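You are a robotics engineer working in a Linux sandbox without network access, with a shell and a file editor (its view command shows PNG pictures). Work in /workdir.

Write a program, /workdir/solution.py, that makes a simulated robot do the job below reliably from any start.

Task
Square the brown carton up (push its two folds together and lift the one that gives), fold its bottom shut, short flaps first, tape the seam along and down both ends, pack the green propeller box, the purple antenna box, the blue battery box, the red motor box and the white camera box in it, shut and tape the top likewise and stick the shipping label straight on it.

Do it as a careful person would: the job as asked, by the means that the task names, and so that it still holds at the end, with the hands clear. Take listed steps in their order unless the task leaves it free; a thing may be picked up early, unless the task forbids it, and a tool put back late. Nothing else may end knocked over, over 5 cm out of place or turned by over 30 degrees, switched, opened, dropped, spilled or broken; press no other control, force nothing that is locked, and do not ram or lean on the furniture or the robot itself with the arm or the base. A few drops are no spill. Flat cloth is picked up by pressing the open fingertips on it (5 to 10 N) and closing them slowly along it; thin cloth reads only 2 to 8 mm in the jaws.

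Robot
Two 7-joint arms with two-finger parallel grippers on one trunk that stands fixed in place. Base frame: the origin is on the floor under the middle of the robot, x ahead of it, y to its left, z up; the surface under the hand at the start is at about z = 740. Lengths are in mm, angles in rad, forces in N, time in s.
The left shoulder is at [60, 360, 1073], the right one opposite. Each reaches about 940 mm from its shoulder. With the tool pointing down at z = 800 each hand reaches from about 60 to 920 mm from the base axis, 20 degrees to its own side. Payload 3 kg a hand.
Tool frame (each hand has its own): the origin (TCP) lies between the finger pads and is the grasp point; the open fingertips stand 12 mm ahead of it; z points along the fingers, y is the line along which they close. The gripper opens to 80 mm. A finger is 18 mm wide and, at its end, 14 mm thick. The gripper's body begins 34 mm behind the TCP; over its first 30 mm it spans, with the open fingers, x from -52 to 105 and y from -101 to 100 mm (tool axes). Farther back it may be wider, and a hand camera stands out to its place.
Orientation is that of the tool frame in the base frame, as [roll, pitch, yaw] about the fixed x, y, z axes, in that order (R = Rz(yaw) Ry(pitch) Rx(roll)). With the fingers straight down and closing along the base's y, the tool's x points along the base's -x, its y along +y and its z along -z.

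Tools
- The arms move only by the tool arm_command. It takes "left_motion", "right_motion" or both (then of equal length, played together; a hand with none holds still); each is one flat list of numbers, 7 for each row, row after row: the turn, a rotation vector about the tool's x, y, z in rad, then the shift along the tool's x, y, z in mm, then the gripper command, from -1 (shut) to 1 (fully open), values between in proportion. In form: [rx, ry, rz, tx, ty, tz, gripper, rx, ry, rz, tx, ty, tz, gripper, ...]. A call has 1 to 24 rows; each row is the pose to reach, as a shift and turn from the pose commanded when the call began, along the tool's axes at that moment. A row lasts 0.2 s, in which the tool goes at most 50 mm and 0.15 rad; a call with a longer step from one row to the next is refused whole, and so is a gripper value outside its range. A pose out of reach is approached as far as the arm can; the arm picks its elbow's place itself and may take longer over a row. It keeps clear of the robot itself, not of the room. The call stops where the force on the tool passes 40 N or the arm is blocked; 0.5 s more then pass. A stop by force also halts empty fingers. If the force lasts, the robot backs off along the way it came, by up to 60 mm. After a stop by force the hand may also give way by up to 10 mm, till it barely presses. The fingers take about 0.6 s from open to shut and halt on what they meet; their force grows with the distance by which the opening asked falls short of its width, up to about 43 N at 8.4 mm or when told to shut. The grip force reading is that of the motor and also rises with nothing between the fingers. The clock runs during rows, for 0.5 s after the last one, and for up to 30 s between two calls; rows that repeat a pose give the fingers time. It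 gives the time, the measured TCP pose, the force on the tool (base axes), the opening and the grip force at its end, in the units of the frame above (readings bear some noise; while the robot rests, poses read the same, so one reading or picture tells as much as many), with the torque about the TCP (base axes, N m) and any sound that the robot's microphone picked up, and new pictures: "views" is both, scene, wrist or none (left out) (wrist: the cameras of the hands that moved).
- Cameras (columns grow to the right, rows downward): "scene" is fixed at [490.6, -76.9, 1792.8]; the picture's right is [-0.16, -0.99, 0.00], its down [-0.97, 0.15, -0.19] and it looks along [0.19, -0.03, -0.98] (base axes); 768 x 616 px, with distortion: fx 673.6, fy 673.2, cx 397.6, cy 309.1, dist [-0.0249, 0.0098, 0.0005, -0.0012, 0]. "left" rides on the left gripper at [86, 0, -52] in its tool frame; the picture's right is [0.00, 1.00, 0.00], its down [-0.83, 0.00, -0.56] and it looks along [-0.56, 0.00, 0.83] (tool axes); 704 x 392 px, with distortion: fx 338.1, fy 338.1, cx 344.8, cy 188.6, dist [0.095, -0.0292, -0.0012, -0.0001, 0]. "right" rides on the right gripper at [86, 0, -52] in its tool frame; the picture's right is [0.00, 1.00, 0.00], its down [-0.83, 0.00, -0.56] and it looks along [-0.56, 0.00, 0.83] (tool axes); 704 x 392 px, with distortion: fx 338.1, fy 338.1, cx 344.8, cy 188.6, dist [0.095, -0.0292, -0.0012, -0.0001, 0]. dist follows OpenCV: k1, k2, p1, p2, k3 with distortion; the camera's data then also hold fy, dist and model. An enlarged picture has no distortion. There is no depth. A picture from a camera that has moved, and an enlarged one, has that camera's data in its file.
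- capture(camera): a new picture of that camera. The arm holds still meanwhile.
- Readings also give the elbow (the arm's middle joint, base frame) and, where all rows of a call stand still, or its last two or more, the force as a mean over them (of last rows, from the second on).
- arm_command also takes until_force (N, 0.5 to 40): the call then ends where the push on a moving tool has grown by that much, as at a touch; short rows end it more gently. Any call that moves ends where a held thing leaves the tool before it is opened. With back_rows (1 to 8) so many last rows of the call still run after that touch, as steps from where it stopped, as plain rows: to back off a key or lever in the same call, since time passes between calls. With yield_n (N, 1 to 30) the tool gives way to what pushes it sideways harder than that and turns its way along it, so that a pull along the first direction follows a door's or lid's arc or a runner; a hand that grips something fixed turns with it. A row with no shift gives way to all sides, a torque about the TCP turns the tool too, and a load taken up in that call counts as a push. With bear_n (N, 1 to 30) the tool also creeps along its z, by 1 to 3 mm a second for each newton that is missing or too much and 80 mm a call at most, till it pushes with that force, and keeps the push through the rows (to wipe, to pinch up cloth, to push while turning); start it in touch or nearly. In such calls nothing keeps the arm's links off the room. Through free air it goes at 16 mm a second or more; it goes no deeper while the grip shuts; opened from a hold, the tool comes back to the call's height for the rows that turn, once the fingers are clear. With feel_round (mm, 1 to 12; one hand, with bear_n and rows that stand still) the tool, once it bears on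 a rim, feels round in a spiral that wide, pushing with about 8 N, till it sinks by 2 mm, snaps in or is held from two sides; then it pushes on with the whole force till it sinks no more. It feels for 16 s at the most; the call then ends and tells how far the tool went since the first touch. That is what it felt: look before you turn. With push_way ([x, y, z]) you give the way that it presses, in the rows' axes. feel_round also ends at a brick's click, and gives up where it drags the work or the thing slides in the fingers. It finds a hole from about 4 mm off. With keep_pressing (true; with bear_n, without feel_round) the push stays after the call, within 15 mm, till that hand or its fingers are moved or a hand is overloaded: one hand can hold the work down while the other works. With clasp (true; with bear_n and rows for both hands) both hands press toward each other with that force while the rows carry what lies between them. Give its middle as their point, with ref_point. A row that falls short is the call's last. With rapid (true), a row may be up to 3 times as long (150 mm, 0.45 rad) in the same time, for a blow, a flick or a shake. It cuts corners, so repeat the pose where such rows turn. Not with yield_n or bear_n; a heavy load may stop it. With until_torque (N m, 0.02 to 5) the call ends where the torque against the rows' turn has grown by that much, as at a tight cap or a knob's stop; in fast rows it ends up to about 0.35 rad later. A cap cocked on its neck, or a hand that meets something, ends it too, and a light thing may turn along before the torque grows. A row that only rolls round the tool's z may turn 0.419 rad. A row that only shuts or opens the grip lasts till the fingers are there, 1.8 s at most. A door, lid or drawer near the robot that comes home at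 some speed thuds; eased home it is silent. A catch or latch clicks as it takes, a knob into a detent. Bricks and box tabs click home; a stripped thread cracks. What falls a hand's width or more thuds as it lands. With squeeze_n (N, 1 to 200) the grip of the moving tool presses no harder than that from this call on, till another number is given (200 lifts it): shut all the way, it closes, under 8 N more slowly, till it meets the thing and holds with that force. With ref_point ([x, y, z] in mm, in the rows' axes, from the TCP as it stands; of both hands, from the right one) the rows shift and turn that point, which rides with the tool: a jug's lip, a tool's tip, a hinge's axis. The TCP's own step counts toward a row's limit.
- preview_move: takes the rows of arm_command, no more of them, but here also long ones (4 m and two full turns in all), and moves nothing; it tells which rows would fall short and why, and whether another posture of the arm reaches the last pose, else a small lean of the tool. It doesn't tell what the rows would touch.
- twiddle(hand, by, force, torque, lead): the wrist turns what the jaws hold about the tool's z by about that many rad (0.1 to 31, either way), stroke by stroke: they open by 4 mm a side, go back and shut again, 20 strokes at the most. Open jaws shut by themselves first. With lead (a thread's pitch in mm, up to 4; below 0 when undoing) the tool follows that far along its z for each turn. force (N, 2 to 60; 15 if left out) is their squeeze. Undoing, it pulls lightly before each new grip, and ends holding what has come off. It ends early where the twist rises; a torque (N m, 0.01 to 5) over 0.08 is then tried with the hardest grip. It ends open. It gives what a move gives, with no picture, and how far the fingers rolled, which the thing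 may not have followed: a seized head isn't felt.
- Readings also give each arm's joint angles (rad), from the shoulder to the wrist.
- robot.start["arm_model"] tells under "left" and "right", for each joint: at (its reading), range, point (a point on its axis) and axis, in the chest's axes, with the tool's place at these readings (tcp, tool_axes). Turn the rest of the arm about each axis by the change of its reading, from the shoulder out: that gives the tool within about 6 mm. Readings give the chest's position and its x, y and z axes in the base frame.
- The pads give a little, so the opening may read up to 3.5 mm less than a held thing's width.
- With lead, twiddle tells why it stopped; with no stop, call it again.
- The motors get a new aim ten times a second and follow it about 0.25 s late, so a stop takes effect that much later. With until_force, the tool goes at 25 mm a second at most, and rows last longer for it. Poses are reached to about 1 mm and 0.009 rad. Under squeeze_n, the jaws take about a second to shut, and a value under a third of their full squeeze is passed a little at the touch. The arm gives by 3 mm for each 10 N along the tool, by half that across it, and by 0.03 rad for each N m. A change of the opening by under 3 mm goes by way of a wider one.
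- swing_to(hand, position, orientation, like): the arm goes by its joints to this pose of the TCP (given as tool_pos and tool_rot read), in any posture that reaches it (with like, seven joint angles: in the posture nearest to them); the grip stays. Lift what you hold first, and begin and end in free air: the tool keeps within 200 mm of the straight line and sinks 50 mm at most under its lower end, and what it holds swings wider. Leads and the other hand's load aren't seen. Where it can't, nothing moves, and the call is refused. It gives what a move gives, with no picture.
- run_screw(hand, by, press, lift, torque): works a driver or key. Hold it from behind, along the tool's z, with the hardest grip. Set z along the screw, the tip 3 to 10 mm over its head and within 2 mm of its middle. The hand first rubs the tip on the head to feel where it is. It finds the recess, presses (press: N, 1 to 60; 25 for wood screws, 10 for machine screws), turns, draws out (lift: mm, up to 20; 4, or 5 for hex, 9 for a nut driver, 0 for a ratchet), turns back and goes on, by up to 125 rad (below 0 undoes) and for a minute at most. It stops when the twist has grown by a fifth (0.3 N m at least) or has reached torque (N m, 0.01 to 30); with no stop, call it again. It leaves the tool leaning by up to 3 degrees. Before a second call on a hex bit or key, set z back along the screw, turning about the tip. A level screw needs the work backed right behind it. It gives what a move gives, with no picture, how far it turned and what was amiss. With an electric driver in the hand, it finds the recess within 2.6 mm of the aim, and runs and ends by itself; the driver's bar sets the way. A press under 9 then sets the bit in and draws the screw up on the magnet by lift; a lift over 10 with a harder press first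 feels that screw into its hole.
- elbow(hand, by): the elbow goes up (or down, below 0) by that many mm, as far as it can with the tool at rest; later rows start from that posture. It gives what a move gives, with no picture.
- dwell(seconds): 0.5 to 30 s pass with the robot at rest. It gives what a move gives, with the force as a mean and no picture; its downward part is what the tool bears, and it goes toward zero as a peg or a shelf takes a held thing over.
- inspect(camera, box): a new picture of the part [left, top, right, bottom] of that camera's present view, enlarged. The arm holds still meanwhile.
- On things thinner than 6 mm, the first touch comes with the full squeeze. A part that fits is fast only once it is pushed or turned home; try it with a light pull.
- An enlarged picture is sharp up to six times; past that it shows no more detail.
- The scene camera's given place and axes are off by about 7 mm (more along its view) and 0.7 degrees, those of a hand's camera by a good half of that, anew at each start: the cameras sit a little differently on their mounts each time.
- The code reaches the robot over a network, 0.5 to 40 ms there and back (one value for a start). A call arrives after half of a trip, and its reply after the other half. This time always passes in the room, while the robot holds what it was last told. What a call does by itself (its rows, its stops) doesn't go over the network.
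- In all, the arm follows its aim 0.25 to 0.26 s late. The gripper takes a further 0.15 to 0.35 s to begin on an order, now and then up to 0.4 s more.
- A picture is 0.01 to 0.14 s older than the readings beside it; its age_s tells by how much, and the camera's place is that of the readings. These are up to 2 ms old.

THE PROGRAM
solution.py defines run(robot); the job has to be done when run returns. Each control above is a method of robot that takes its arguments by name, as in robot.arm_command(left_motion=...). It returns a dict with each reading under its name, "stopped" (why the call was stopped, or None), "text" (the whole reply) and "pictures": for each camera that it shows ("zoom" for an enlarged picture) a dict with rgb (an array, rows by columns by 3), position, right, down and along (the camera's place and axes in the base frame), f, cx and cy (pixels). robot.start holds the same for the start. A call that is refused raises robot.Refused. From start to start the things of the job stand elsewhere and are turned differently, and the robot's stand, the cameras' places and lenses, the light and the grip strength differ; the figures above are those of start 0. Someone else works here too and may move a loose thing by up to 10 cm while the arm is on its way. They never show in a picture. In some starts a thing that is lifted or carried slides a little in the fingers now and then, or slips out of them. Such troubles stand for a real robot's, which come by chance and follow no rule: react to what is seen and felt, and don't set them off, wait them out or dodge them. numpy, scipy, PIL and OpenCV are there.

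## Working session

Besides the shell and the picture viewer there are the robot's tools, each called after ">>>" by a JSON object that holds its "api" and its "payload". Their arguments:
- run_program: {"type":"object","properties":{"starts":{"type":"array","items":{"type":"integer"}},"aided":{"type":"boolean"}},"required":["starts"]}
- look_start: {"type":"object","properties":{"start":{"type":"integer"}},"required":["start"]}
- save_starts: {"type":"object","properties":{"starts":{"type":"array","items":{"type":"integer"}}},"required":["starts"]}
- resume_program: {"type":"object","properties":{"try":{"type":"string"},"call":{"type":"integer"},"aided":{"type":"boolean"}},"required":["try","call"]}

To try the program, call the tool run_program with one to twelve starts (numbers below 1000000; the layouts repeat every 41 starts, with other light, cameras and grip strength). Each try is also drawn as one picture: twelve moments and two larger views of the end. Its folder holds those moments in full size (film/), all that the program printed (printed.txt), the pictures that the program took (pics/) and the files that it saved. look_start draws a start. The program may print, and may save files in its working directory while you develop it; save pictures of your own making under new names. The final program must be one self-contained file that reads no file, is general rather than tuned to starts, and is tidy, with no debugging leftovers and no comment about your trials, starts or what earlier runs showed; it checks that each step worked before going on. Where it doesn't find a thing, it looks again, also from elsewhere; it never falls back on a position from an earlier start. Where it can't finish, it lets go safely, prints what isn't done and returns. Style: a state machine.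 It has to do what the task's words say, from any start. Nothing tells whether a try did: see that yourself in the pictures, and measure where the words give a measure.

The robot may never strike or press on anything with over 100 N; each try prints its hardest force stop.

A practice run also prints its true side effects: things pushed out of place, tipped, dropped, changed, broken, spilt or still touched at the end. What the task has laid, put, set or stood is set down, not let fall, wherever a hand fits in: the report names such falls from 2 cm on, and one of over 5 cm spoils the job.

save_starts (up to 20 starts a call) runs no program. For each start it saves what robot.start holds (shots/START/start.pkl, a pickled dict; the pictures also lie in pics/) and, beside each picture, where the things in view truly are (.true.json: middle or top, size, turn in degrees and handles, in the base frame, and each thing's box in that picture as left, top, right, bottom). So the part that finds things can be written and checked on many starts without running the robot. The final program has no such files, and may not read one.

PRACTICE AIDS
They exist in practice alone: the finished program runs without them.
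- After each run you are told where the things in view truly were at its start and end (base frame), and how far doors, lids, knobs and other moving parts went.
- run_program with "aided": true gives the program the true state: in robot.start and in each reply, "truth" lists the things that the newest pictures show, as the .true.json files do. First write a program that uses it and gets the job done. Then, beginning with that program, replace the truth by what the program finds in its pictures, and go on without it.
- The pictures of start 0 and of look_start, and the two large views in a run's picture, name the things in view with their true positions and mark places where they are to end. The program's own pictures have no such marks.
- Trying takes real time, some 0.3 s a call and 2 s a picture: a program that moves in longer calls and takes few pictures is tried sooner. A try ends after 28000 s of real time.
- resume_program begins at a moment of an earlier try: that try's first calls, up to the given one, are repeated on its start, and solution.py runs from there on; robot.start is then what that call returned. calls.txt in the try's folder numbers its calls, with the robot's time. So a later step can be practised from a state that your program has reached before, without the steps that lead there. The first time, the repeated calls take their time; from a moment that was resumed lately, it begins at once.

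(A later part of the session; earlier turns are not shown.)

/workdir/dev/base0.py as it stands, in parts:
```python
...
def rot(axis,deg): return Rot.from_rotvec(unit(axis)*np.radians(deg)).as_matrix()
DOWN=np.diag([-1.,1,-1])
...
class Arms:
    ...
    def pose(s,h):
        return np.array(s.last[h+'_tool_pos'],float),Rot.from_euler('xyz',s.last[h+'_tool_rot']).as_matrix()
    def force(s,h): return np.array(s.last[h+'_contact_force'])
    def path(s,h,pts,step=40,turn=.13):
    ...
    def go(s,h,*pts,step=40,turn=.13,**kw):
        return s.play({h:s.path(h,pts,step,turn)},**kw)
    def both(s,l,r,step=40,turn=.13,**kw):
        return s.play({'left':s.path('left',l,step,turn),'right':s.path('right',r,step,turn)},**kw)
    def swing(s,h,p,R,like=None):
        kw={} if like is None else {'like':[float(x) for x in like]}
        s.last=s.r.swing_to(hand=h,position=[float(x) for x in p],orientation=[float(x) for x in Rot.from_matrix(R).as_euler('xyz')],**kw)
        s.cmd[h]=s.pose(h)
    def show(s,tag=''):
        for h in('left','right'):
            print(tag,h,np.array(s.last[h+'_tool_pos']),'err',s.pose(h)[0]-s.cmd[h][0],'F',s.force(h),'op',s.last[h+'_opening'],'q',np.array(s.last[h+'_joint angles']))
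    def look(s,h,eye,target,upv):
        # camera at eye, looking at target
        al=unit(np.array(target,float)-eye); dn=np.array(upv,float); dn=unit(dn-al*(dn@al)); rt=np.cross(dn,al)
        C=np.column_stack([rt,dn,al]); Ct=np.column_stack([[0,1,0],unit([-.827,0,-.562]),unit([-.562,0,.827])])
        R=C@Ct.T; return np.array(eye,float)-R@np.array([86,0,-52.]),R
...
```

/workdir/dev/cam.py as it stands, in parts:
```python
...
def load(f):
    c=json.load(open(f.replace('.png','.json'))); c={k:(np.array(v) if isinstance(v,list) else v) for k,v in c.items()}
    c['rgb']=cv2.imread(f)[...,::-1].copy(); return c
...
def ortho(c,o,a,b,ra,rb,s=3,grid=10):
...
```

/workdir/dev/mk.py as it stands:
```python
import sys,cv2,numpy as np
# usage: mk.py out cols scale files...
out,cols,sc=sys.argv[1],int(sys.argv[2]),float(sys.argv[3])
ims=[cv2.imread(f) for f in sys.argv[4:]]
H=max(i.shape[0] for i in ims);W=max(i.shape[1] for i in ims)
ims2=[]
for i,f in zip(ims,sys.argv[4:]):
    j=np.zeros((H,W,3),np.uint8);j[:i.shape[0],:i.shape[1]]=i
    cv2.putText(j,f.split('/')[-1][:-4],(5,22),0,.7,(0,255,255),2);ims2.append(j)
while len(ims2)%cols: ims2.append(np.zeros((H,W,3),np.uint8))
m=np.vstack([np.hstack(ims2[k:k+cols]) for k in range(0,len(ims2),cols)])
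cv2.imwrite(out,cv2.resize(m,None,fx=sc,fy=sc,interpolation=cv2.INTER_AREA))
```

View /workdir/dev/v.png

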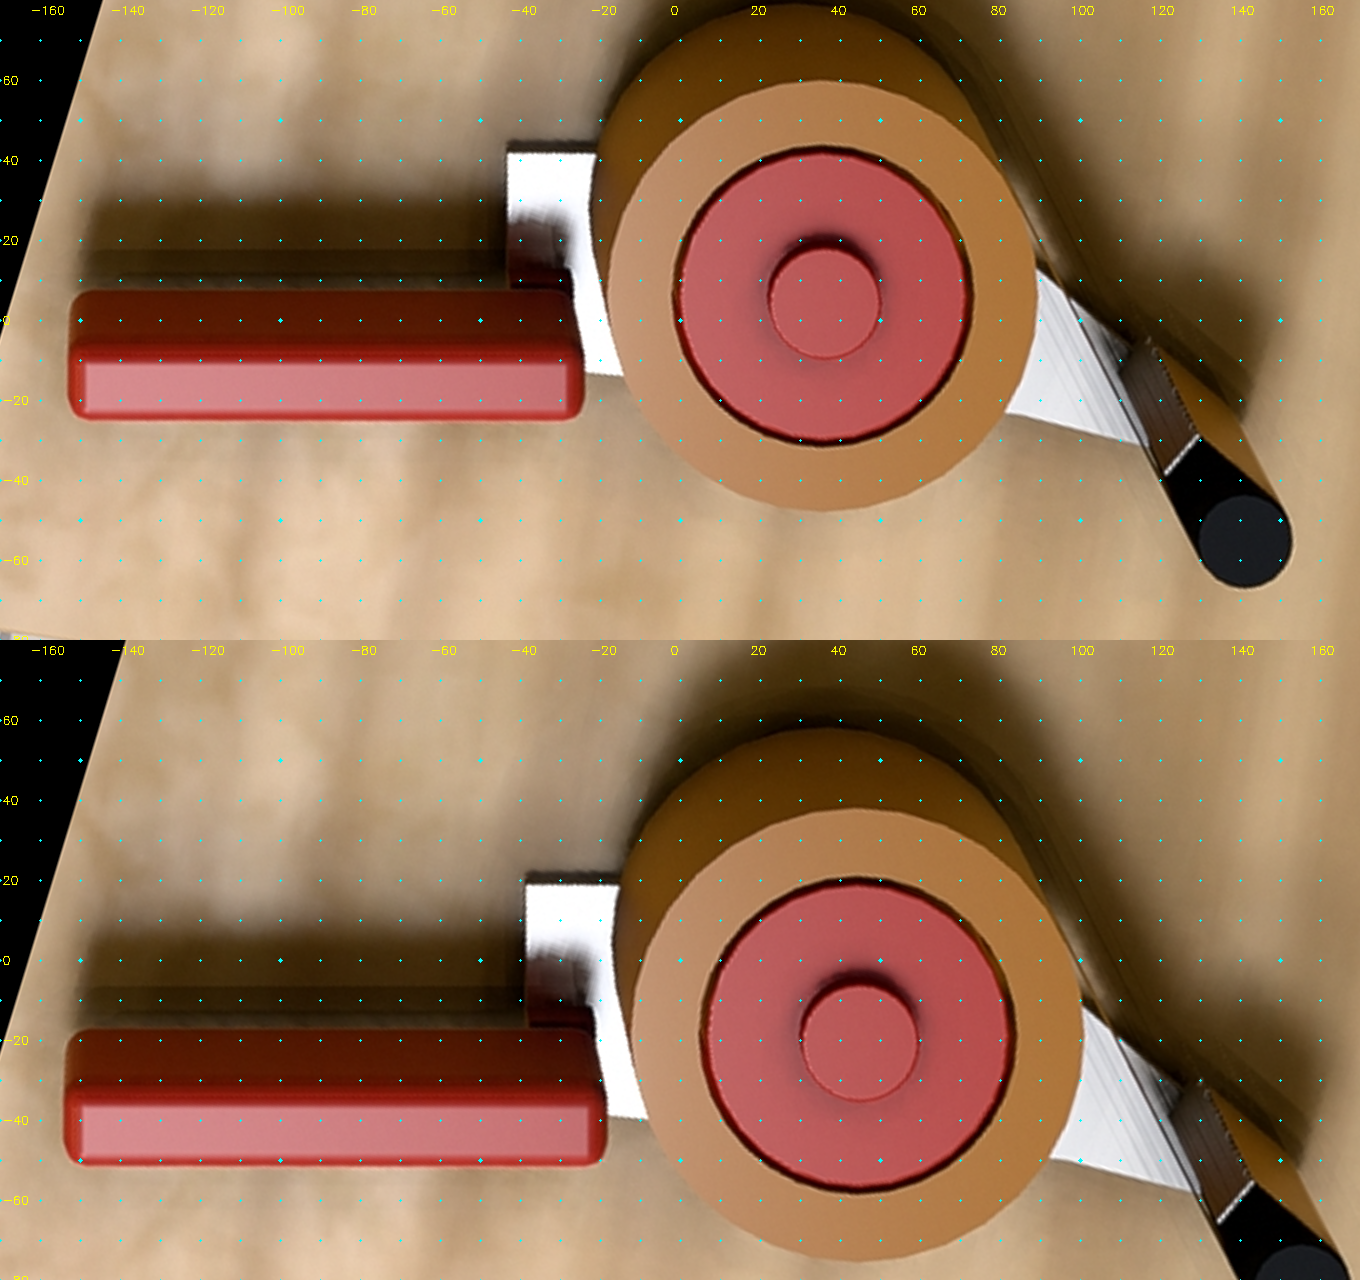

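```bash
cd /workdir; cat > dev/e1.py <<'E'
def run(robot):
    A=Arms(robot)
    A.both([([350,450,1100],DOWN)],[([450,-500,1000],DOWN)])
    Rg=rot(Z,8); c=np.array([689,-536,769.]); H=c+Rg@[-93,-17.6,0]
    # close views of the nose, from straight above and from the side
    nose=c+Rg@[135,-42,0]
    A.go('right',A.look('right',nose+[-20,0,190],nose,X),views='wrist'); A.show()
    robot.inspect(camera='right',box=[245,110,445,270])
    A.go('right',A.look('right',nose+[-10,130,110],nose,Z+X*.0-Y*.1),views='wrist'); A.show()
    robot.inspect(camera='right',box=[245,110,445,270])
    A.go('right',(H+[0,0,150],Rg@DOWN))
    A.go('right',(H+[0,0,80],Rg@DOWN),(H+[0,0,0],None),views='wrist');A.show()
    A.go('right',(None,None,0));A.show(); print(A.last['text'])
    A.go('right',(H+[0,0,150],None),views='wrist');A.show();print(A.last['text'])
    A.go('right',([480,-230,900],rot(Z,100)@DOWN));A.show()
    print([t for t in robot.capture(camera='scene')['truth'] if 'gun' in t['name']])
    p,R=A.pose('right'); nose=p+rot(Z,100)@[230,-25,0]
    for eye,up in (([0,110,60],Z),([-90,60,60],Z),([0,20,140],Y)):
        q,Q=A.look('left',nose+np.array(eye,float),nose,up)
        try:
            A.swing('left',q+[0,0,60],Q);A.go('left',(q,Q)); A.show(); robot.inspect(camera='left',box=[195,80,495,300])
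        except robot.Refused as e: print(e)
E
python3 - <<'E'
import numpy as np
exec(open('dev/base0.py').read())
class A: pass
nose=np.array([480,-230,900])+rot(Z,100)@[230,-25,0]
for eye,up in (([0,110,60],Z),([-90,60,60],Z),([0,20,140],Y),([0,110,60],-Z),([-90,60,60],-Z),([0,20,140],-Y),([0,20,140],X)):
    q,Q=Arms.look(None,'left',nose+np.array(eye,float),nose,up); print(q-nose,Q[:,2],Q[:,0])
nose=np.array([0,0,0.])
for e,u in (([-20,0,190],X),([-10,130,110],Z),([-10,130,110],-Z),([-10,130,110],X)):
    q,Q=Arms.look(None,'left',nose+np.array(e,float),nose,u); print(q-nose,Q[:,2],Q[:,0])
E
```

```text
[ 0.    9.74 53.04] [ 0.   -0.46 -0.89] [ 0.    0.89 -0.46]
[-6.62  4.42 52.33] [ 0.37 -0.25 -0.89] [-0.74  0.5  -0.45]
[ 0.   48.56 43.65] [ 0.   -0.67 -0.74] [ 0.   -0.74  0.67]
[  0.    49.87 -20.53] [ 0.  -1.   0.1] [0.  0.1 1. ]
[-40.45  26.97 -20.95] [ 0.83 -0.55  0.09] [-0.08  0.05  1.  ]
[  0.  -34.4  55.5] [ 0.    0.44 -0.9 ] [0.   0.9  0.44]
[41.9   7.08 49.57] [-0.56 -0.12 -0.82] [-0.83  0.08  0.56]
[ 31.24   0.   103.54] [-0.47  0.   -0.88] [-0.88  0.    0.47]
[-2.57 33.45 83.12] [ 0.02 -0.27 -0.96] [-0.07  0.96 -0.27]
[-6.72 87.33 19.07] [ 0.08 -0.99 -0.1 ] [ 0.01 -0.1   0.99]
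[37.19 62.26 52.68] [-0.51 -0.66 -0.55] [-0.86  0.39  0.33]
```

```bash
cd /workdir; cat > dev/e1.py <<'E'
def run(robot):
    A=Arms(robot)
    A.both([([350,450,1100],DOWN)],[([450,-500,1000],DOWN)])
    Rg=rot(Z,8); c=np.array([689,-536,769.]); H=c+Rg@[-93,-17.6,0]
    nose=c+Rg@[135,-42,0]
    A.go('right',A.look('right',nose+[-20,0,190],nose,X)); A.show()
    robot.inspect(camera='right',box=[245,110,445,270])
    A.go('right',A.look('right',nose+[-20,150,150],nose,X-Y*.3)); A.show()
    robot.inspect(camera='right',box=[245,110,445,270])
    A.go('right',(H+[0,0,150],Rg@DOWN))
    A.go('right',(H+[0,0,80],Rg@DOWN),(H+[0,0,0],None),views='wrist');A.show()
    A.go('right',(None,None,0));A.show(); print(A.last['text'])
    A.go('right',(H+[0,0,150],None),views='wrist');A.show();print(A.last['text'])
    A.go('right',([480,-230,900],rot(Z,100)@DOWN));A.show()
    print([t for t in robot.capture(camera='scene')['truth'] if 'gun' in t['name']])
    p,R=A.pose('right'); nose=p+rot(Z,100)@[230,-25,0]
    for eye,up in (([0,190,90],Z),([-170,60,90],Z),([0,20,200],X),([110,130,120],Z)):
        q,Q=A.look('left',nose+np.array(eye,float),nose,up)
        try:
            A.swing('left',q+[0,0,60],Q);A.go('left',(q,Q)); A.show(); robot.inspect(camera='left',box=[245,110,445,270])
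        except robot.Refused as e: print(e)
E
cat dev/base0.py dev/e1.py > solution.py
```

```text
(no output)
```

>>> {"api": "run_program", "payload": {"starts": [0], "aided": true}}

```text
start 0: the program ran to its end; ended at 32 s after 23 calls; force stops 0; side effects: order gun is still touched; picture: runs/006_start0/film.png
truly, at the start (base frame, mm): brown carton middle [650.0, -162.0, 742.0], turned -128.0 degrees; green propeller box middle [511.0, 104.0, 752.0], turned -103.0 degrees; brown carton inside top [615.0, -135.0, 818.0], turned -128.0 degrees; purple antenna box middle [674.0, 130.0, 753.0], turned -96.0 degrees; blue battery box middle [669.0, 35.0, 756.0], turned 96.0 degrees; red motor box middle [537.0, 28.0, 757.0], turned -108.0 degrees; white camera box middle [785.0, 22.0, 756.0], turned -177.0 degrees; shipping label middle [879.0, 70.0, 815.0], turned -98.0 degrees; brown carton back wall middle [559.0, -281.0, 751.0], turned to 178.0 degrees (shut 90.0, open 0.0); brown carton back bottom flap middle [488.0, -226.0, 751.0], turned to 0.0 degrees (shut 90.0, open 0.0); brown carton back top flap middle [629.0, -335.0, 751.0], turned to 0.0 degrees (shut 90.0, open 0.0); brown carton front bottom flap middle [580.0, -108.0, 742.0], turned to 0.0 degrees (shut 90.0, open 0.0); brown carton left wall middle [669.0, -138.0, 748.0], turned to 2.0 degrees (shut 90.0, open 0.0); brown carton left bottom flap middle [601.0, -86.0, 748.0], turned to 0.0 degrees (shut 90.0, open 0.0); brown carton front top flap middle [721.0, -216.0, 742.0], turned to 0.0 degrees (shut 90.0, open 0.0); brown carton left top flap middle [736.0, -190.0, 748.0], turned to 0.0 degrees (shut 90.0, open 0.0)
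truly, at the end (base frame, mm): brown carton middle [650.0, -162.0, 742.0], turned -128.0 degrees; green propeller box middle [511.0, 104.0, 752.0], turned -103.0 degrees; brown carton inside top [615.0, -135.0, 818.0], turned -128.0 degrees; purple antenna box middle [674.0, 130.0, 753.0], turned -96.0 degrees; blue battery box middle [669.0, 35.0, 756.0], turned 96.0 degrees; red motor box middle [537.0, 28.0, 757.0], turned -108.0 degrees; white camera box middle [785.0, 22.0, 756.0], turned -177.0 degrees; shipping label middle [879.0, 70.0, 815.0], turned -98.0 degrees; red tape gun middle [448.0, -137.0, 896.0], turned 100.0 degrees; brown carton back bottom flap middle [488.0, -226.0, 751.0], turned to 0.0 degrees (shut 90.0, open 0.0); brown carton back wall middle [559.0, -281.0, 751.0], turned to 178.0 degrees (shut 90.0, open 0.0); brown carton front bottom flap middle [580.0, -108.0, 742.0], turned to 0.0 degrees (shut 90.0, open 0.0); brown carton back top flap middle [629.0, -335.0, 751.0], turned to 0.0 degrees (shut 90.0, open 0.0); brown carton left bottom flap middle [601.0, -86.0, 748.0], turned to 0.0 degrees (shut 90.0, open 0.0); brown carton left wall middle [669.0, -138.0, 748.0], turned to 2.0 degrees (shut 90.0, open 0.0); brown carton front top flap middle [721.0, -216.0, 742.0], turned to 0.0 degrees (shut 90.0, open 0.0)
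truly, parts that move: brown carton back wall turns from 90 (shut) to 0 (open) degrees: 178 at the start, 178 to 178 on the way, 178 at the end; brown carton back bottom flap turns from 90 (shut) to 0 (open) degrees: 0 at the start, 0 to 0 on the way, 0 at the end; brown carton back top flap turns from 90 (shut) to 0 (open) degrees: 0 at the start, 0 to 0 on the way, 0 at the end; brown carton front bottom flap turns from 90 (shut) to 0 (open) degrees: 0 at the start, 0 to 0 on the way, 0 at the end; brown carton left wall turns from 90 (shut) to 0 (open) degrees: 2 at the start, 2 to 2 on the way, 2 at the end; brown carton left bottom flap turns from 90 (shut) to 0 (open) degrees: 0 at the start, 0 to 0 on the way, 0 at the end; brown carton front top flap turns from 90 (shut) to 0 (open) degrees: 0 at the start, 0 to 0 on the way, 0 at the end; brown carton left top flap turns from 90 (shut) to 0 (open) degrees: 0 at the start, 0 to 0 on the way, 0 at the end
1.0, 0.0, 0.0], [0.0, 1.0, 0.0], [0.0, 0.0, 1.0]]
 left [ 349.   450.1 1100.9] err [-1.   0.1  0.9] F [-0.2  0.1  0. ] op 79.9 q [-0.05 -0.84 -0.21  2.71 -0.17  1.27 -0.14]
 right [ 599.4 -561.8  916.3] err [ 0.05  4.57 -2.7 ] F [-0.2 -0.3 -4.4] op 22.0 q [-0.2   0.3  -0.16  2.11  0.05  0.75 -0.52]
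time: 12.0
left_tool_pos: [349.0, 450.1, 1100.9]
left_tool_rot: [3.141, 0.0, -3.141]
left_contact_force: [-0.2, 0.1, 0.0]
left_torque: [-0.05, 0.0, -0.02]
left_opening: 79.9
left_grasp_force: 0.1
left_joint angles: [-0.051, -0.843, -0.211, 2.705, -0.166, 1.271, -0.143]
left_elbow: [-125.2, 365.2, 1344.1]
right_tool_pos: [599.4, -561.8, 916.3]
right_tool_rot: [-3.133, -0.016, -3.005]
right_contact_force: [-0.2, -0.3, -4.4]
right_torque: [-0.14, 0.46, -0.04]
right_opening: 22.0
right_grasp_force: 42.6
right_joint angles: [-0.195, 0.297, -0.164, 2.108, 0.049, 0.752, -0.524]
right_elbow: [225.6, -407.1, 1351.0]
right joints allow a turn about the tool's z of: [3.142, -3.316]
chest position: [-0.2, -0.1, 1073.1]
chest axes: [[1.0, -0.0001, 0.0], [0.0001, 1.0, 0.0], [0.0, 0.0, 1.0]]
 left [ 349.1  450.2 1100.9] err [-0.9  0.2  0.9] F [-1.1 -0.4  0.2] op 79.9 q [-0.05 -0.84 -0.21  2.71 -0.17  1.27 -0.14]
 right [ 481.  -226.4  897.4] err [ 1.   3.6 -2.6] F [-0.4  0.  -4.7] op 22.0 q [ 0.09  0.    0.21  2.59 -0.01  0.55 -1.43]
[{'name': 'red tape gun', 'centre': [448.0, -137.0, 896.0], 'size': [307.0, 125.0, 58.0], 'yaw': 100.0, 'tilt': 1, 'foot_top_z': [863.0, 929.0], 'handles': [[481.0, -227.0, 898.0]]}]
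 left [465.   94.3 986.5] err [-0.68  0.34  0.34] F [-0.9  0.8  0.1] op 79.9 q [ 1.02 -0.15 -0.52  2.54  0.73  0.6  -1.66]
 right [ 481.  -226.3  897.3] err [ 1.   3.7 -2.7] F [ 0.4  0.6 -4.6] op 22.0 q [ 0.09  0.    0.21  2.59 -0.01  0.55 -1.42]
 left [389.2  29.9 984.3] err [-1.2  -1.12  0.21] F [0.8 0.7 0.3] op 79.9 q [-0.29 -0.54  1.29  2.7   0.78  0.26 -0.01]
 right [ 481.  -226.4  897.8] err [ 1.   3.6 -2.2] F [ 0.9  0.4 -3.2] op 22.0 q [ 0.09  0.    0.21  2.59 -0.    0.55 -1.43]
 left [ 507.7   16.6 1007.8] err [0.12 1.24 1.29] F [0.7 0.4 0.7] op 79.9 q [ 0.8   0.42 -0.32  1.67  0.46  1.61  0.33]
 right [ 481.1 -226.4  897.6] err [ 1.1  3.6 -2.4] F [ 0.4 -0.1 -4.1] op 22.0 q [ 0.09  0.    0.21  2.59 -0.    0.55 -1.43]
 left [511.2  57.4 999.5] err [-0.66 -1.62  0.46] F [-0.2 -0.7  0.8] op 79.9 q [ 0.53  0.11 -0.04  2.12  0.42  1.03 -2.02]
 right [ 481.1 -226.4  897.6] err [ 1.1  3.6 -2.4] F [-0.7  0.2 -4. ] op 22.0 q [ 0.09  0.    0.21  2.59 -0.    0.55 -1.43]
```

```bash
cd /workdir; python3 dev/mk.py dev/v.png 3 0.9 runs/006_start0/pics/*zoom.png; grep -n -A22 "^time: [89]" runs/006_start0/printed.txt | grep -i right | head -20
```

```text
(no output)
```

View /workdir/dev/v.png

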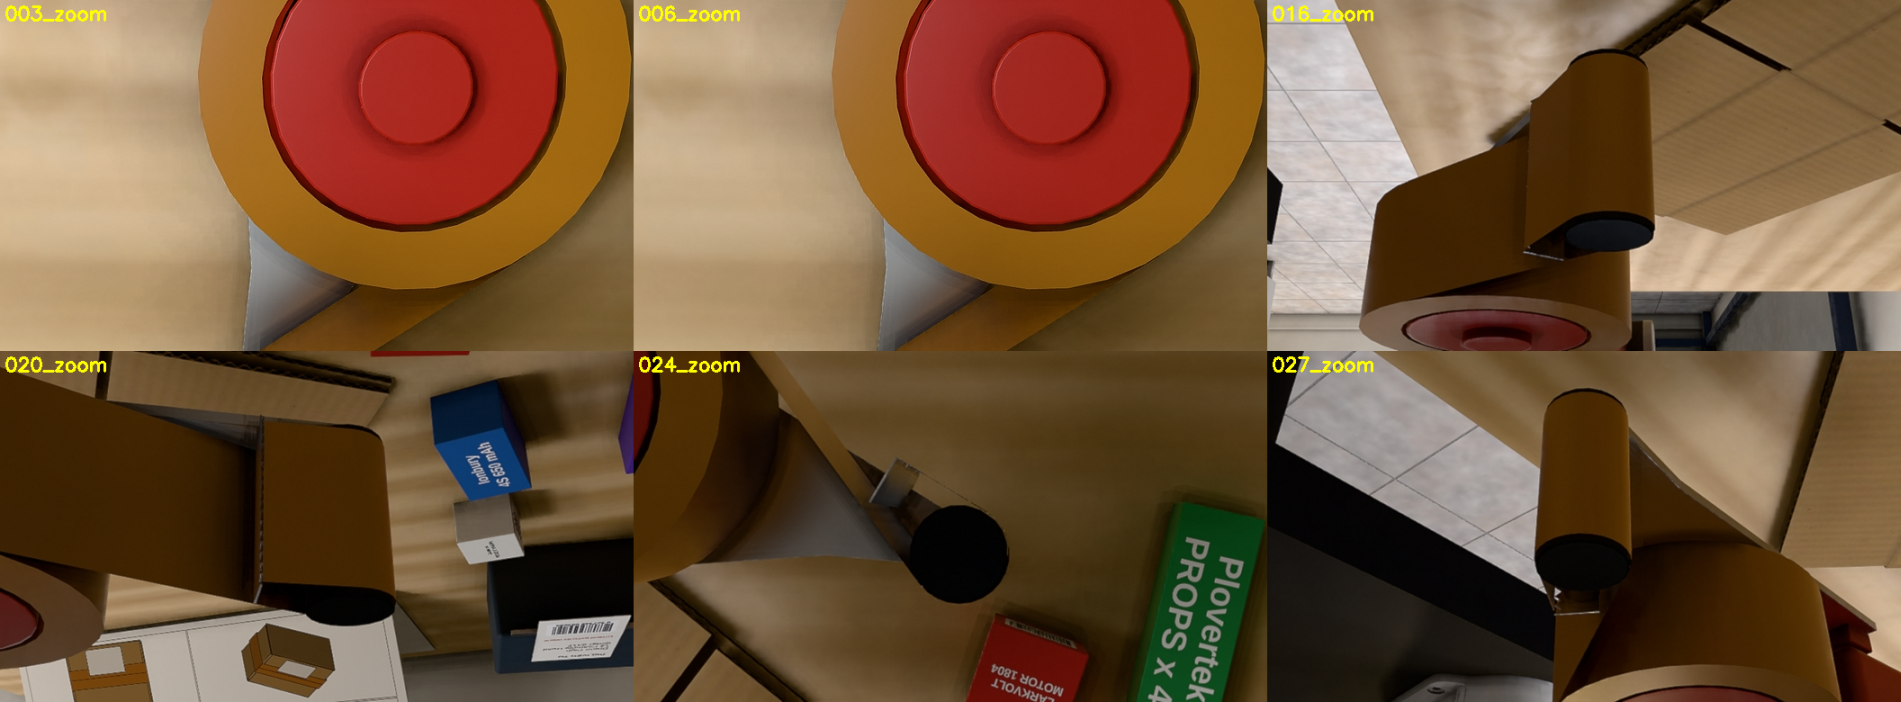

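```bash
cd /workdir; cat > dev/e1.py <<'E'
def run(robot):
    A=Arms(robot)
    P=np.array([500,-200,1000.])
    A.both([([400,250,1100],DOWN)],[(P,DOWN)])
    q,Q=A.look('left',P+[20,420,40],P+[0,0,40],Z); A.swing('left',q,Q); A.show()
    robot.inspect(camera='left',box=[195,80,495,300]); robot.capture(camera='left')
    A.go('right',(P,rot(Z,90)@DOWN));robot.inspect(camera='left',box=[195,80,495,300]);A.show()
    A.go('right',(P,rot(Z,90)@DOWN,0));robot.inspect(camera='left',box=[285,175,405,265])
    A.go('right',(P,DOWN,0));robot.inspect(camera='left',box=[285,175,405,265])
    A.go('right',([400,-500,1100],DOWN,80))
    q,Q=A.look('left',np.array([380,-20,830.]),[510,-40,745],Z); A.swing('left',q+[0,0,100],Q); A.go('left',(q+[0,0,30],Q)); A.show()
    robot.inspect(camera='left',box=[195,80,495,300])
    robot.capture(camera='scene')
E
cat dev/base0.py dev/e1.py > solution.py
```

```text
(no output)
```

>>> {"api": "run_program", "payload": {"starts": [21], "aided": true}}

```text
start 21: the program ran to its end; ended at 20 s after 15 calls; force stops 0; side effects: none; picture: runs/007_start21/film.png
truly, at the start (base frame, mm): brown carton middle [638.0, -160.0, 742.0], turned -90.0 degrees; green propeller box middle [617.0, 77.0, 752.0], turned 122.0 degrees; brown carton inside top [593.0, -160.0, 818.0], turned -90.0 degrees; purple antenna box middle [625.0, 169.0, 753.0], turned 80.0 degrees; blue battery box middle [382.0, 27.0, 756.0], turned -137.0 degrees; red motor box middle [518.0, 18.0, 757.0], turned -85.0 degrees; white camera box middle [620.0, -10.0, 756.0], turned -17.0 degrees; shipping label middle [775.0, 52.0, 815.0], turned -67.0 degrees; brown carton back wall middle [639.0, -310.0, 751.0], turned to 178.0 degrees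 (shut 90.0, open 0.0); brown carton back bottom flap middle [550.0, -310.0, 751.0], turned to 0.0 degrees (shut 90.0, open 0.0); brown carton back top flap middle [728.0, -309.0, 751.0], turned to 0.0 degrees (shut 90.0, open 0.0); folded orange t-shirt middle [635.0, 353.0, 792.0], turned -90.0 degrees; brown carton front bottom flap middle [549.0, -160.0, 742.0], turned to 0.0 degrees (shut 90.0, open 0.0); brown carton left wall middle [638.0, -130.0, 748.0], turned to 2.0 degrees (shut 90.0, open 0.0); red tape gun middle [625.0, -505.0, 769.0], turned 19.0 degrees; brown carton left bottom flap middle [553.0, -130.0, 748.0], turned to 0.0 degrees (shut 90.0, open 0.0)
truly, at the end (base frame, mm): brown carton middle [638.0, -160.0, 742.0], turned -90.0 degrees; green propeller box middle [617.0, 77.0, 752.0], turned 122.0 degrees; brown carton inside top [593.0, -160.0, 818.0], turned -90.0 degrees; purple antenna box middle [625.0, 169.0, 753.0], turned 80.0 degrees; red motor box middle [518.0, 18.0, 757.0], turned -85.0 degrees; white camera box middle [620.0, -10.0, 756.0], turned -17.0 degrees; shipping label middle [775.0, 52.0, 815.0], turned -67.0 degrees; brown carton left bottom flap middle [553.0, -130.0, 748.0], turned to 0.0 degrees (shut 90.0, open 0.0); brown carton front bottom flap middle [549.0, -160.0, 742.0], turned to 0.0 degrees (shut 90.0, open 0.0); brown carton left wall middle [638.0, -130.0, 748.0], turned to 2.0 degrees (shut 90.0, open 0.0); brown carton left top flap middle [723.0, -129.0, 748.0], turned to 0.0 degrees (shut 90.0, open 0.0); brown carton front top flap middle [727.0, -159.0, 742.0], turned to 0.0 degrees (shut 90.0, open 0.0); brown carton back bottom flap middle [550.0, -310.0, 751.0], turned to 0.0 degrees (shut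 90.0, open 0.0); brown carton right bottom flap middle [554.0, -340.0, 744.0], turned to -0.0 degrees (shut 90.0, open 0.0); brown carton back wall middle [639.0, -310.0, 751.0], turned to 178.0 degrees (shut 90.0, open 0.0); label feeder middle [805.0, 65.0, 777.0], turned -67.0 degrees
truly, parts that move: brown carton back wall turns from 90 (shut) to 0 (open) degrees: 178 at the start, 178 to 178 on the way, 178 at the end; brown carton back bottom flap turns from 90 (shut) to 0 (open) degrees: 0 at the start, 0 to 0 on the way, 0 at the end; brown carton back top flap turns from 90 (shut) to 0 (open) degrees: 0 at the start, 0 to 0 on the way, 0 at the end; brown carton front bottom flap turns from 90 (shut) to 0 (open) degrees: 0 at the start, 0 to 0 on the way, 0 at the end; brown carton left wall turns from 90 (shut) to 0 (open) degrees: 2 at the start, 2 to 2 on the way, 2 at the end; brown carton left bottom flap turns from 90 (shut) to 0 (open) degrees: 0 at the start, 0 to 0 on the way, 0 at the end; brown carton left top flap turns from 90 (shut) to 0 (open) degrees: 0 at the start, 0 to 0 on the way, 0 at the end; brown carton front top flap turns from 90 (shut) to 0 (open) degrees: 0 at the start, 0 to 0 on the way, 0 at the end
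 left [ 515.7  128.4 1081.4] err [0. 0. 0.] F [-0.6  0.3  0.3] op 80.0 q [ 1.79 -1.3  -1.42  2.43 -0.56  0.69 -0.91]
 right [ 498.5 -200.6  998.1] err [-1.5 -0.6 -1.9] F [ 0.6  1.1 -0.4] op 80.1 q [ 0.19 -0.15  0.15  2.44  0.03  0.85  0.33]
 left [ 515.6  128.6 1082.4] err [-0.1  0.2  1. ] F [ 0.3 -0.6  0. ] op 80.0 q [ 1.79 -1.3  -1.42  2.43 -0.56  0.7  -0.91]
 right [ 500.4 -200.1 1000.6] err [ 0.4 -0.1  0.6] F [ 0.9  0.5 -0.4] op 80.1 q [ 0.3  -0.14  0.05  2.43  0.01  0.86 -1.23]
 left [477.4 -37.6 842.7] err [-0.91 -2.48 -2.91] F [-0.1 -0.2  0.6] op 80.0 q [ 1.59  0.57 -0.71  2.31  0.47  0.13  0.4 ]
 right [ 401.2 -499.2 1098.1] err [ 1.2  0.8 -1.9] F [-0.2  0.5  0.6] op 79.6 q [-0.1  -0.6  -0.25  2.56 -0.15  1.18 -0.25]
```

```bash
cd /workdir; ls runs/007_start21/pics/*.png; python3 - <<'E'
import sys,glob; sys.path.insert(0,'dev')
from cam import *
f=sorted(glob.glob('runs/007_start21/pics/*zoom.png'))
P=[500,-200,1000]
a=ortho(load(f[0]),P,[1,0,0],[0,0,1],(-130,110),(-30,170),3)
b=ortho(load(f[1]),P,[1,0,0],[0,0,1],(-120,120),(-30,170),3)
c=ortho(load(f[2]),P,[1,0,0],[0,0,1],(-45,45),(-20,55),8)
d=ortho(load(f[3]),P,[1,0,0],[0,0,1],(-45,45),(-20,55),8)
cv2.imwrite('dev/v.png',np.vstack([np.hstack([a,b]),np.hstack([d,c])]))
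E
```

```text
runs/007_start21/pics/000_left.png
runs/007_start21/pics/000_right.png
runs/007_start21/pics/000_scene.png
runs/007_start21/pics/003_zoom.png
runs/007_start21/pics/004_left.png
runs/007_start21/pics/007_zoom.png
runs/007_start21/pics/009_zoom.png
runs/007_start21/pics/011_zoom.png
runs/007_start21/pics/016_zoom.png
runs/007_start21/pics/017_scene.png
```

View /workdir/dev/v.png

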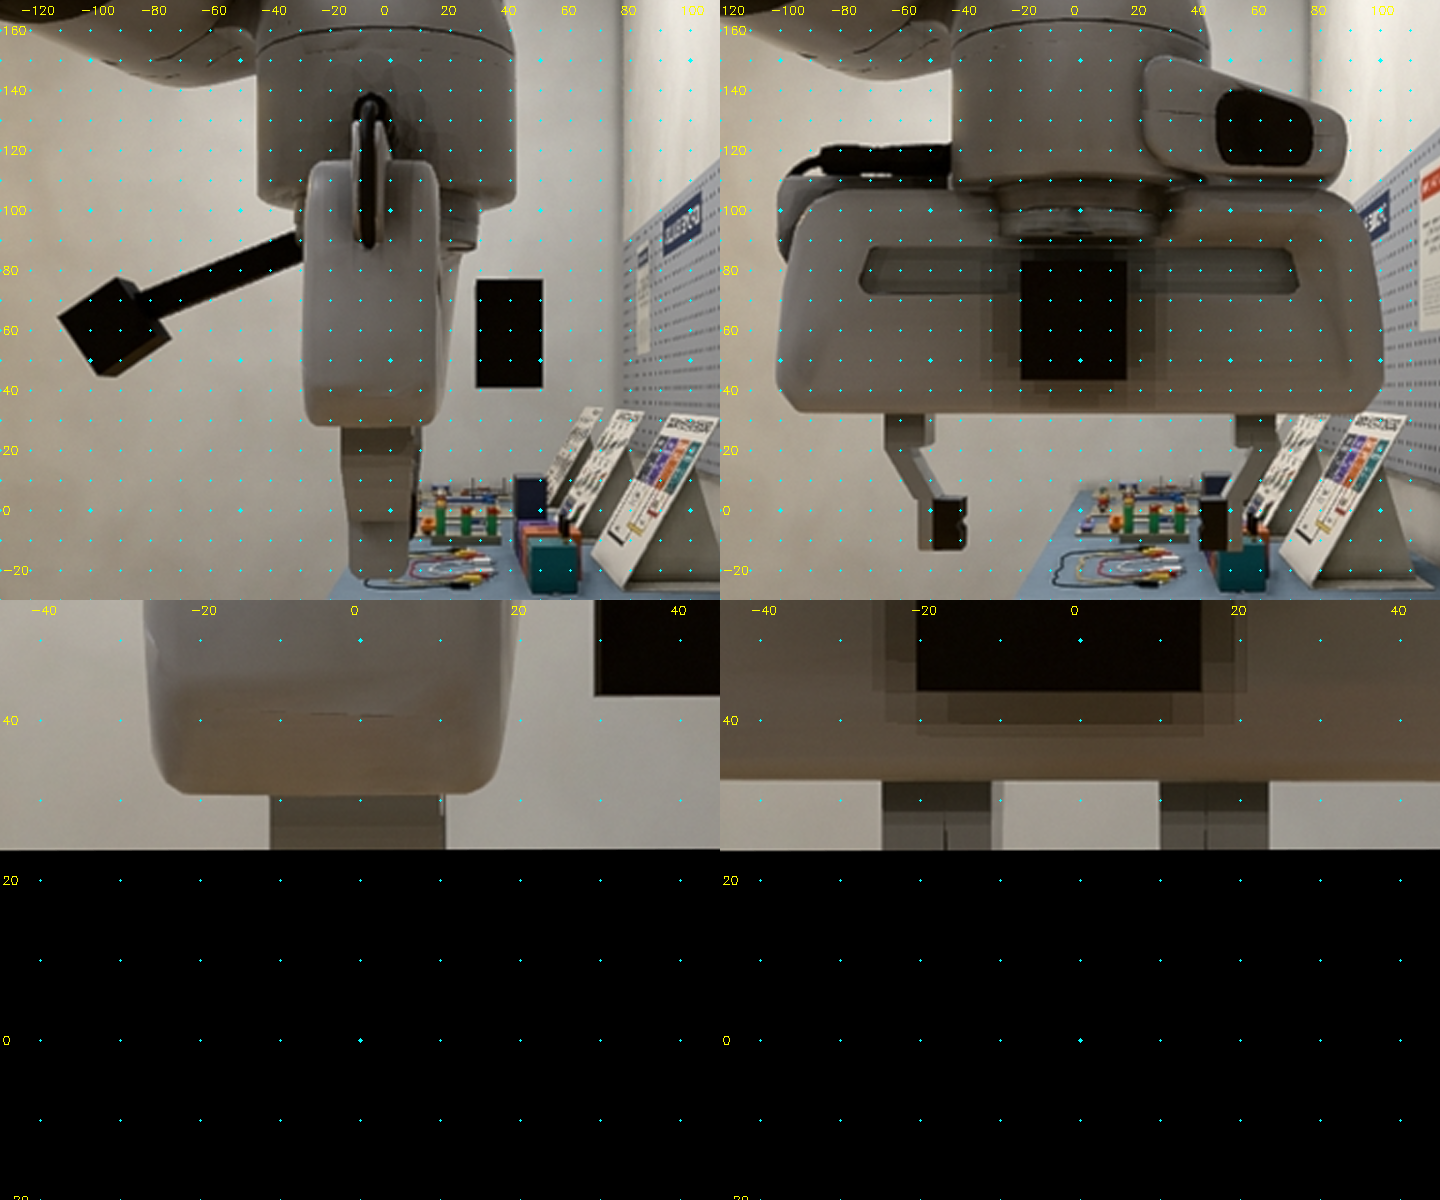

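```bash
cd /workdir; cat >> dev/base0.py <<'E'
def T(rep):
    return {t['name'].replace('brown carton','c'):t for t in rep.get('truth') or []}
def snap(robot,cam='scene',tag='',keys=('c','tape','gun')):
    r=robot.capture(camera=cam); t=T(r); s=''
    for n,v in t.items():
        if 'now' in v: s+=' %s=%g'%(''.join(w[0] for w in n.split()[1:]),v['now'])
        elif n=='c' or 'tape' in n or 'label' in n and 'label' in keys: s+=' [%s %s y%g t%s]'%(n,v.get('centre'),v.get('yaw'),v.get('tilt'))
    print('SNAP',tag,s); return t
def tip(p,R,x=0,y=0,z=12):
    return np.array(p,float)-R@np.array([x,y,z],float),R
def Fs(A,tag=''):
    print(tag,'t=%.1f'%A.last['time'],' '.join('%s %s F%s T%s o%.1f'%(h[0].upper(),np.array(A.last[h+'_tool_pos']),A.force(h),np.array(A.last[h+'_torque']),A.last[h+'_opening']) for h in('left','right')),A.last.get('sound',''))
E
cat > dev/e1.py <<'E'
def run(robot):
    A=Arms(robot)
    c=np.array([638,-160-75,754.])
    RR=rot(Z,90)@DOWN
    A.both([([400,250,1100],DOWN)],[(c+[0,0,60],RR,80)])
    A.go('right',(c+[0,0,20],None)); A.go('right',(c,None),until_force=5,step=4); Fs(A,'touch')
    p=A.cmd['right'][0]
    A.go('right',(p+[-188,-30,0],None),bear_n=12,step=20); Fs(A,'drag'); print(A.last['text'])
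    A.go('right',(A.cmd['right'][0]+[0,0,60],None))
    t=snap(robot); c=np.array(t['c']['centre']); c[2]=740
    RL=rot(X,-45)@RR
    lf=c+[0,105,0]; rf=c+[0,-255,0]
    A.both([tip(lf+[0,25,80],RL,-9)+(50,),tip(lf+[0,25,2],RL,-9)],[tip(rf+[0,-12,60],RR,-9)+(50,),tip(rf+[0,-12,1.5],RR,-9)]); Fs(A,'at')
    A.both([tip(lf+[0,8,2],RL,-9)],[tip(rf+[0,-1,1.5],RR,-9)],step=3); Fs(A,'near')
    for d in (1,2,3,4):
        A.go('right',tip(rf+[0,d,1.5],RR,-9)); Fs(A,'push %d'%d)
    snap(robot)
    h=c+[0,-105,0]
    for a in (3,6,10,15,20,30,45,60,75):
        r=147; A.go('right',tip(h+[0,-r*np.cos(np.radians(a)),r*np.sin(np.radians(a))+1.5-a*.1],RR,-9),step=5); Fs(A,'arc %d'%a)
        if a in(10,45,75): snap(robot)
E
cat dev/base0.py dev/e1.py > solution.py
```

```text
(no output)
```

>>> {"api": "run_program", "payload": {"starts": [21], "aided": true}}

```text
start 21: the program ran to its end; ended at 31 s after 25 calls; force stops 0; side effects: none; picture: runs/008_start21/film.png
truly, at the start (base frame, mm): brown carton middle [638.0, -160.0, 742.0], turned -90.0 degrees; green propeller box middle [617.0, 77.0, 752.0], turned 122.0 degrees; brown carton inside top [593.0, -160.0, 818.0], turned -90.0 degrees; purple antenna box middle [625.0, 169.0, 753.0], turned 80.0 degrees; blue battery box middle [382.0, 27.0, 756.0], turned -137.0 degrees; red motor box middle [518.0, 18.0, 757.0], turned -85.0 degrees; white camera box middle [620.0, -10.0, 756.0], turned -17.0 degrees; shipping label middle [775.0, 52.0, 815.0], turned -67.0 degrees; brown carton back wall middle [639.0, -310.0, 751.0], turned to 178.0 degrees (shut 90.0, open 0.0); brown carton back bottom flap middle [550.0, -310.0, 751.0], turned to 0.0 degrees (shut 90.0, open 0.0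); brown carton back top flap middle [728.0, -309.0, 751.0], turned to 0.0 degrees (shut 90.0, open 0.0); folded orange t-shirt middle [635.0, 353.0, 792.0], turned -90.0 degrees; brown carton front bottom flap middle [549.0, -160.0, 742.0], turned to 0.0 degrees (shut 90.0, open 0.0); brown carton left wall middle [638.0, -130.0, 748.0], turned to 2.0 degrees (shut 90.0, open 0.0); red tape gun middle [625.0, -505.0, 769.0], turned 19.0 degrees; brown carton left bottom flap middle [553.0, -130.0, 748.0], turned to 0.0 degrees (shut 90.0, open 0.0)
truly, at the end (base frame, mm): brown carton middle [461.0, -183.0, 742.0], turned -90.0 degrees; green propeller box middle [617.0, 77.0, 752.0], turned 122.0 degrees; brown carton inside top [416.0, -183.0, 818.0], turned -90.0 degrees; purple antenna box middle [625.0, 169.0, 753.0], turned 80.0 degrees; blue battery box middle [382.0, 27.0, 756.0], turned -137.0 degrees; red motor box middle [518.0, 18.0, 757.0], turned -85.0 degrees; white camera box middle [620.0, -10.0, 756.0], turned -17.0 degrees; shipping label middle [775.0, 52.0, 815.0], turned -67.0 degrees; brown carton left wall middle [461.0, -153.0, 748.0], turned to 2.0 degrees (shut 90.0, open 0.0); brown carton left top flap middle [546.0, -153.0, 748.0], turned to 0.0 degrees (shut 90.0, open 0.0); brown carton left bottom flap middle [376.0, -153.0, 748.0], turned to 0.0 degrees (shut 90.0, open 0.0); brown carton back wall middle [461.0, -333.0, 751.0], turned to 178.0 degrees (shut 90.0, open 0.0); brown carton front top flap middle [550.0, -183.0, 742.0], turned to 0.1 degrees (shut 90.0, open 0.0); brown carton front bottom flap middle [372.0, -183.0, 742.0], turned to 0.2 degrees (shut 90.0, open 0.0); brown carton back bottom flap middle [372.0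, -333.0, 751.0], turned to 0.4 degrees (shut 90.0, open 0.0); brown carton back top flap middle [550.0, -333.0, 751.0], turned to 0.0 degrees (shut 90.0, open 0.0)
truly, parts that move: brown carton back wall turns from 90 (shut) to 0 (open) degrees: 178 at the start, 178 to 178 on the way, 178 at the end; brown carton back bottom flap turns from 90 (shut) to 0 (open) degrees: 0 at the start, 0 to 0.4 on the way, 0.4 at the end; brown carton back top flap turns from 90 (shut) to 0 (open) degrees: 0 at the start, 0 to 0 on the way, 0 at the end; brown carton front bottom flap turns from 90 (shut) to 0 (open) degrees: 0 at the start, 0 to 0.2 on the way, 0.2 at the end; brown carton left wall turns from 90 (shut) to 0 (open) degrees: 2 at the start, 2 to 2 on the way, 2 at the end; brown carton left bottom flap turns from 90 (shut) to 0 (open) degrees: 0 at the start, 0 to 0 on the way, 0 at the end; brown carton front top flap turns from 90 (shut) to 0 (open) degrees: 0 at the start, 0 to 0.1 on the way, 0.1 at the end; brown carton left top flap turns from 90 (shut) to 0 (open) degrees: 0 at the start, 0 to 0 on the way, 0 at the end
.2  0.7] T[ 0.03 -0.03  0.01] o49.9 
near t=14.3 L [461.  -70.9 759.3] F[0.  0.3 0.7] T[-0.02 -0.04 -0.01] o50.1 R [ 457.9 -452.8  757.1] F[-0.2 -0.2  0.6] T[ 0.02 -0.02 -0.02] o49.9 
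push 1 t=15.1 L [461.1 -70.7 759.3] F[ 1.  -0.6 -0.6] T[-0.04  0.01 -0.02] o50.1 R [ 458.3 -450.3  757.1] F[ 0.2 -0.5 -0.4] T[0.   0.   0.02] o49.9 
push 2 t=15.8 L [461.  -70.7 759.3] F[-0.2  0.2  0.1] T[0.03 0.01 0.01] o50.1 R [ 458.6 -449.4  756.1] F[ 0.3  0.4 -0.2] T[ 0.   -0.02  0.04] o49.9 
push 3 t=16.6 L [461.1 -70.7 759.3] F[-0.2 -0.5  0.8] T[ 0.   -0.02 -0.01] o50.1 R [ 457.9 -448.1  756.1] F[-0.3  0.   0.4] T[-0.02 -0.01  0.03] o49.9 
push 4 t=17.3 L [461.1 -70.7 759.3] F[ 0.3 -0.4 -1. ] T[-0.01  0.01  0.01] o50.1 R [ 457.9 -447.   756.2] F[0.  0.1 0.6] T[-0.03 -0.02 -0.01] o49.9 
SNAP   [c [461.0, -183.0, 742.0] y-90 t0] lw=2 bw=178 ltf=0 lbf=0 bbf=0.4 ftf=0.1 fbf=0.2 btf=0
arc 3 t=18.3 L [461.1 -70.7 759.3] F[ 0.3  0.  -1.2] T[0. 0. 0.] o50.1 R [ 458.4 -448.3  763.7] F[-0.6 -0.5  0.5] T[ 0.   -0.02  0.  ] o49.9 
arc 6 t=19.2 L [461.1 -70.7 759.3] F[-0.9 -0.5  0.3] T[ 0.   -0.04  0.  ] o50.1 R [ 458.7 -447.2  771.8] F[ 0.  -0.2  0.5] T[ 0.01  0.   -0.03] o49.9 
arc 10 t=20.1 L [461.1 -70.7 759.3] F[ 0.6 -0.2  0.9] T[ 0.02  0.   -0.03] o50.1 R [ 457.4 -446.6  782.1] F[ 0.3  0.1 -1.4] T[0. 0. 0.] o49.9 
SNAP   [c [461.0, -183.0, 742.0] y-90 t0] lw=2 bw=178 ltf=0 lbf=0 ftf=0.1 fbf=0.2 bbf=0.4 btf=0
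arc 15 t=21.4 L [461.1 -70.8 759.2] F[-0.3  0.2 -0.6] T[ 0.    0.   -0.01] o50.1 R [ 458.3 -443.8  793.2] F[-0.1 -0.5  0. ] T[ 0.02 -0.02 -0.02] o49.9 
arc 20 t=22.5 L [461.2 -70.7 759.2] F[ 0.2 -0.3 -0.7] T[-0.03  0.    0.02] o50.1 R [ 459.1 -440.   805.2] F[-0.2 -0.6 -0.5] T[0.01 0.03 0.03] o49.9 
arc 30 t=24.0 L [461.1 -70.7 759.3] F[-0.2  0.3 -0.8] T[ 0.03  0.01 -0.03] o50.1 R [ 458.2 -428.9  827.5] F[ 0.3 -0.2 -0.7] T[ 0.02  0.01 -0.01] o49.9 
arc 45 t=26.2 L [461.3 -70.8 759.1] F[0.7 0.1 0.7] T[0.02 0.   0.  ] o50.1 R [ 458.4 -404.7  856.2] F[ 0.5 -0.1 -1.3] T[-0.01  0.01 -0.02] o49.9 
SNAP   [c [461.0, -183.0, 742.0] y-90 t0] lw=2 ltf=0 lbf=0 bw=178 ftf=0.1 fbf=0.2 bbf=0.4 btf=0
arc 60 t=28.4 L [461.3 -70.8 759.1] F[ 0.4 -1.3 -0.1] T[ 0.01 -0.03  0.  ] o50.1 R [ 458.3 -375.3  877.8] F[-0.4 -0.7 -0.3] T[-0.03  0.03  0.01] o49.9 
arc 75 t=30.5 L [461.3 -70.8 759.1] F[ 0.1  0.5 -0.1] T[0.01 0.03 0.01] o50.1 R [ 458.6 -339.3  890. ] F[0.5 0.2 0.2] T[-0.01  0.   -0.01] o49.9 
SNAP   [c [461.0, -183.0, 742.0] y-90 t0] lw=2 ltf=0 lbf=0 bw=178 ftf=0.1 fbf=0.2 bbf=0.4 btf=0
```

```bash
cd /workdir; sed -i 's/^def Fs.*/def Fs(A,tag="",hs=("left","right")):/; s/for h in(.left.,.right.)),A.last.get/for h in hs),A.last.get/' dev/base0.py; cat > dev/e1.py <<'E'
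def run(robot):
    A=Arms(robot)
    c=np.array([461,-183,740.]); RR=rot(Z,90)@DOWN
    RL=rot(X,-45)@RR
    lf=c+[0,105,0]; rf=c+[0,-255,0]
    A.go('right',tip(rf+[0,25,1.5],RR,-9),step=3,until_force=5); Fs(A,'touch'); print(A.last['text'][-400:])
    p=A.cmd['right'][0]
    A.go('right',(p+[0,1.5,0],None)); Fs(A,'push')
    p=A.cmd['right'][0]
    for a in (3,6,10,15,20,30,45,60,75):
        r=147; A.go('right',(p+[0,r-r*np.cos(np.radians(a)),r*np.sin(np.radians(a))-a*.1],RR),step=5); Fs(A,'arc %d'%a,['right'])
        if a in(10,45,75): snap(robot)
E
cat dev/base0.py dev/e1.py > solution.py; cat runs/008_start21/calls.txt | head -12
```

```text
1 3.2 s arm_command
2 4.0 s arm_command
3 5.3 s arm_command
4 7.9 s arm_command
5 8.8 s arm_command
6 8.8 s capture
7 12.6 s arm_command
8 14.3 s arm_command
9 15.1 s arm_command
10 15.8 s arm_command
11 16.6 s arm_command
12 17.3 s arm_command
```

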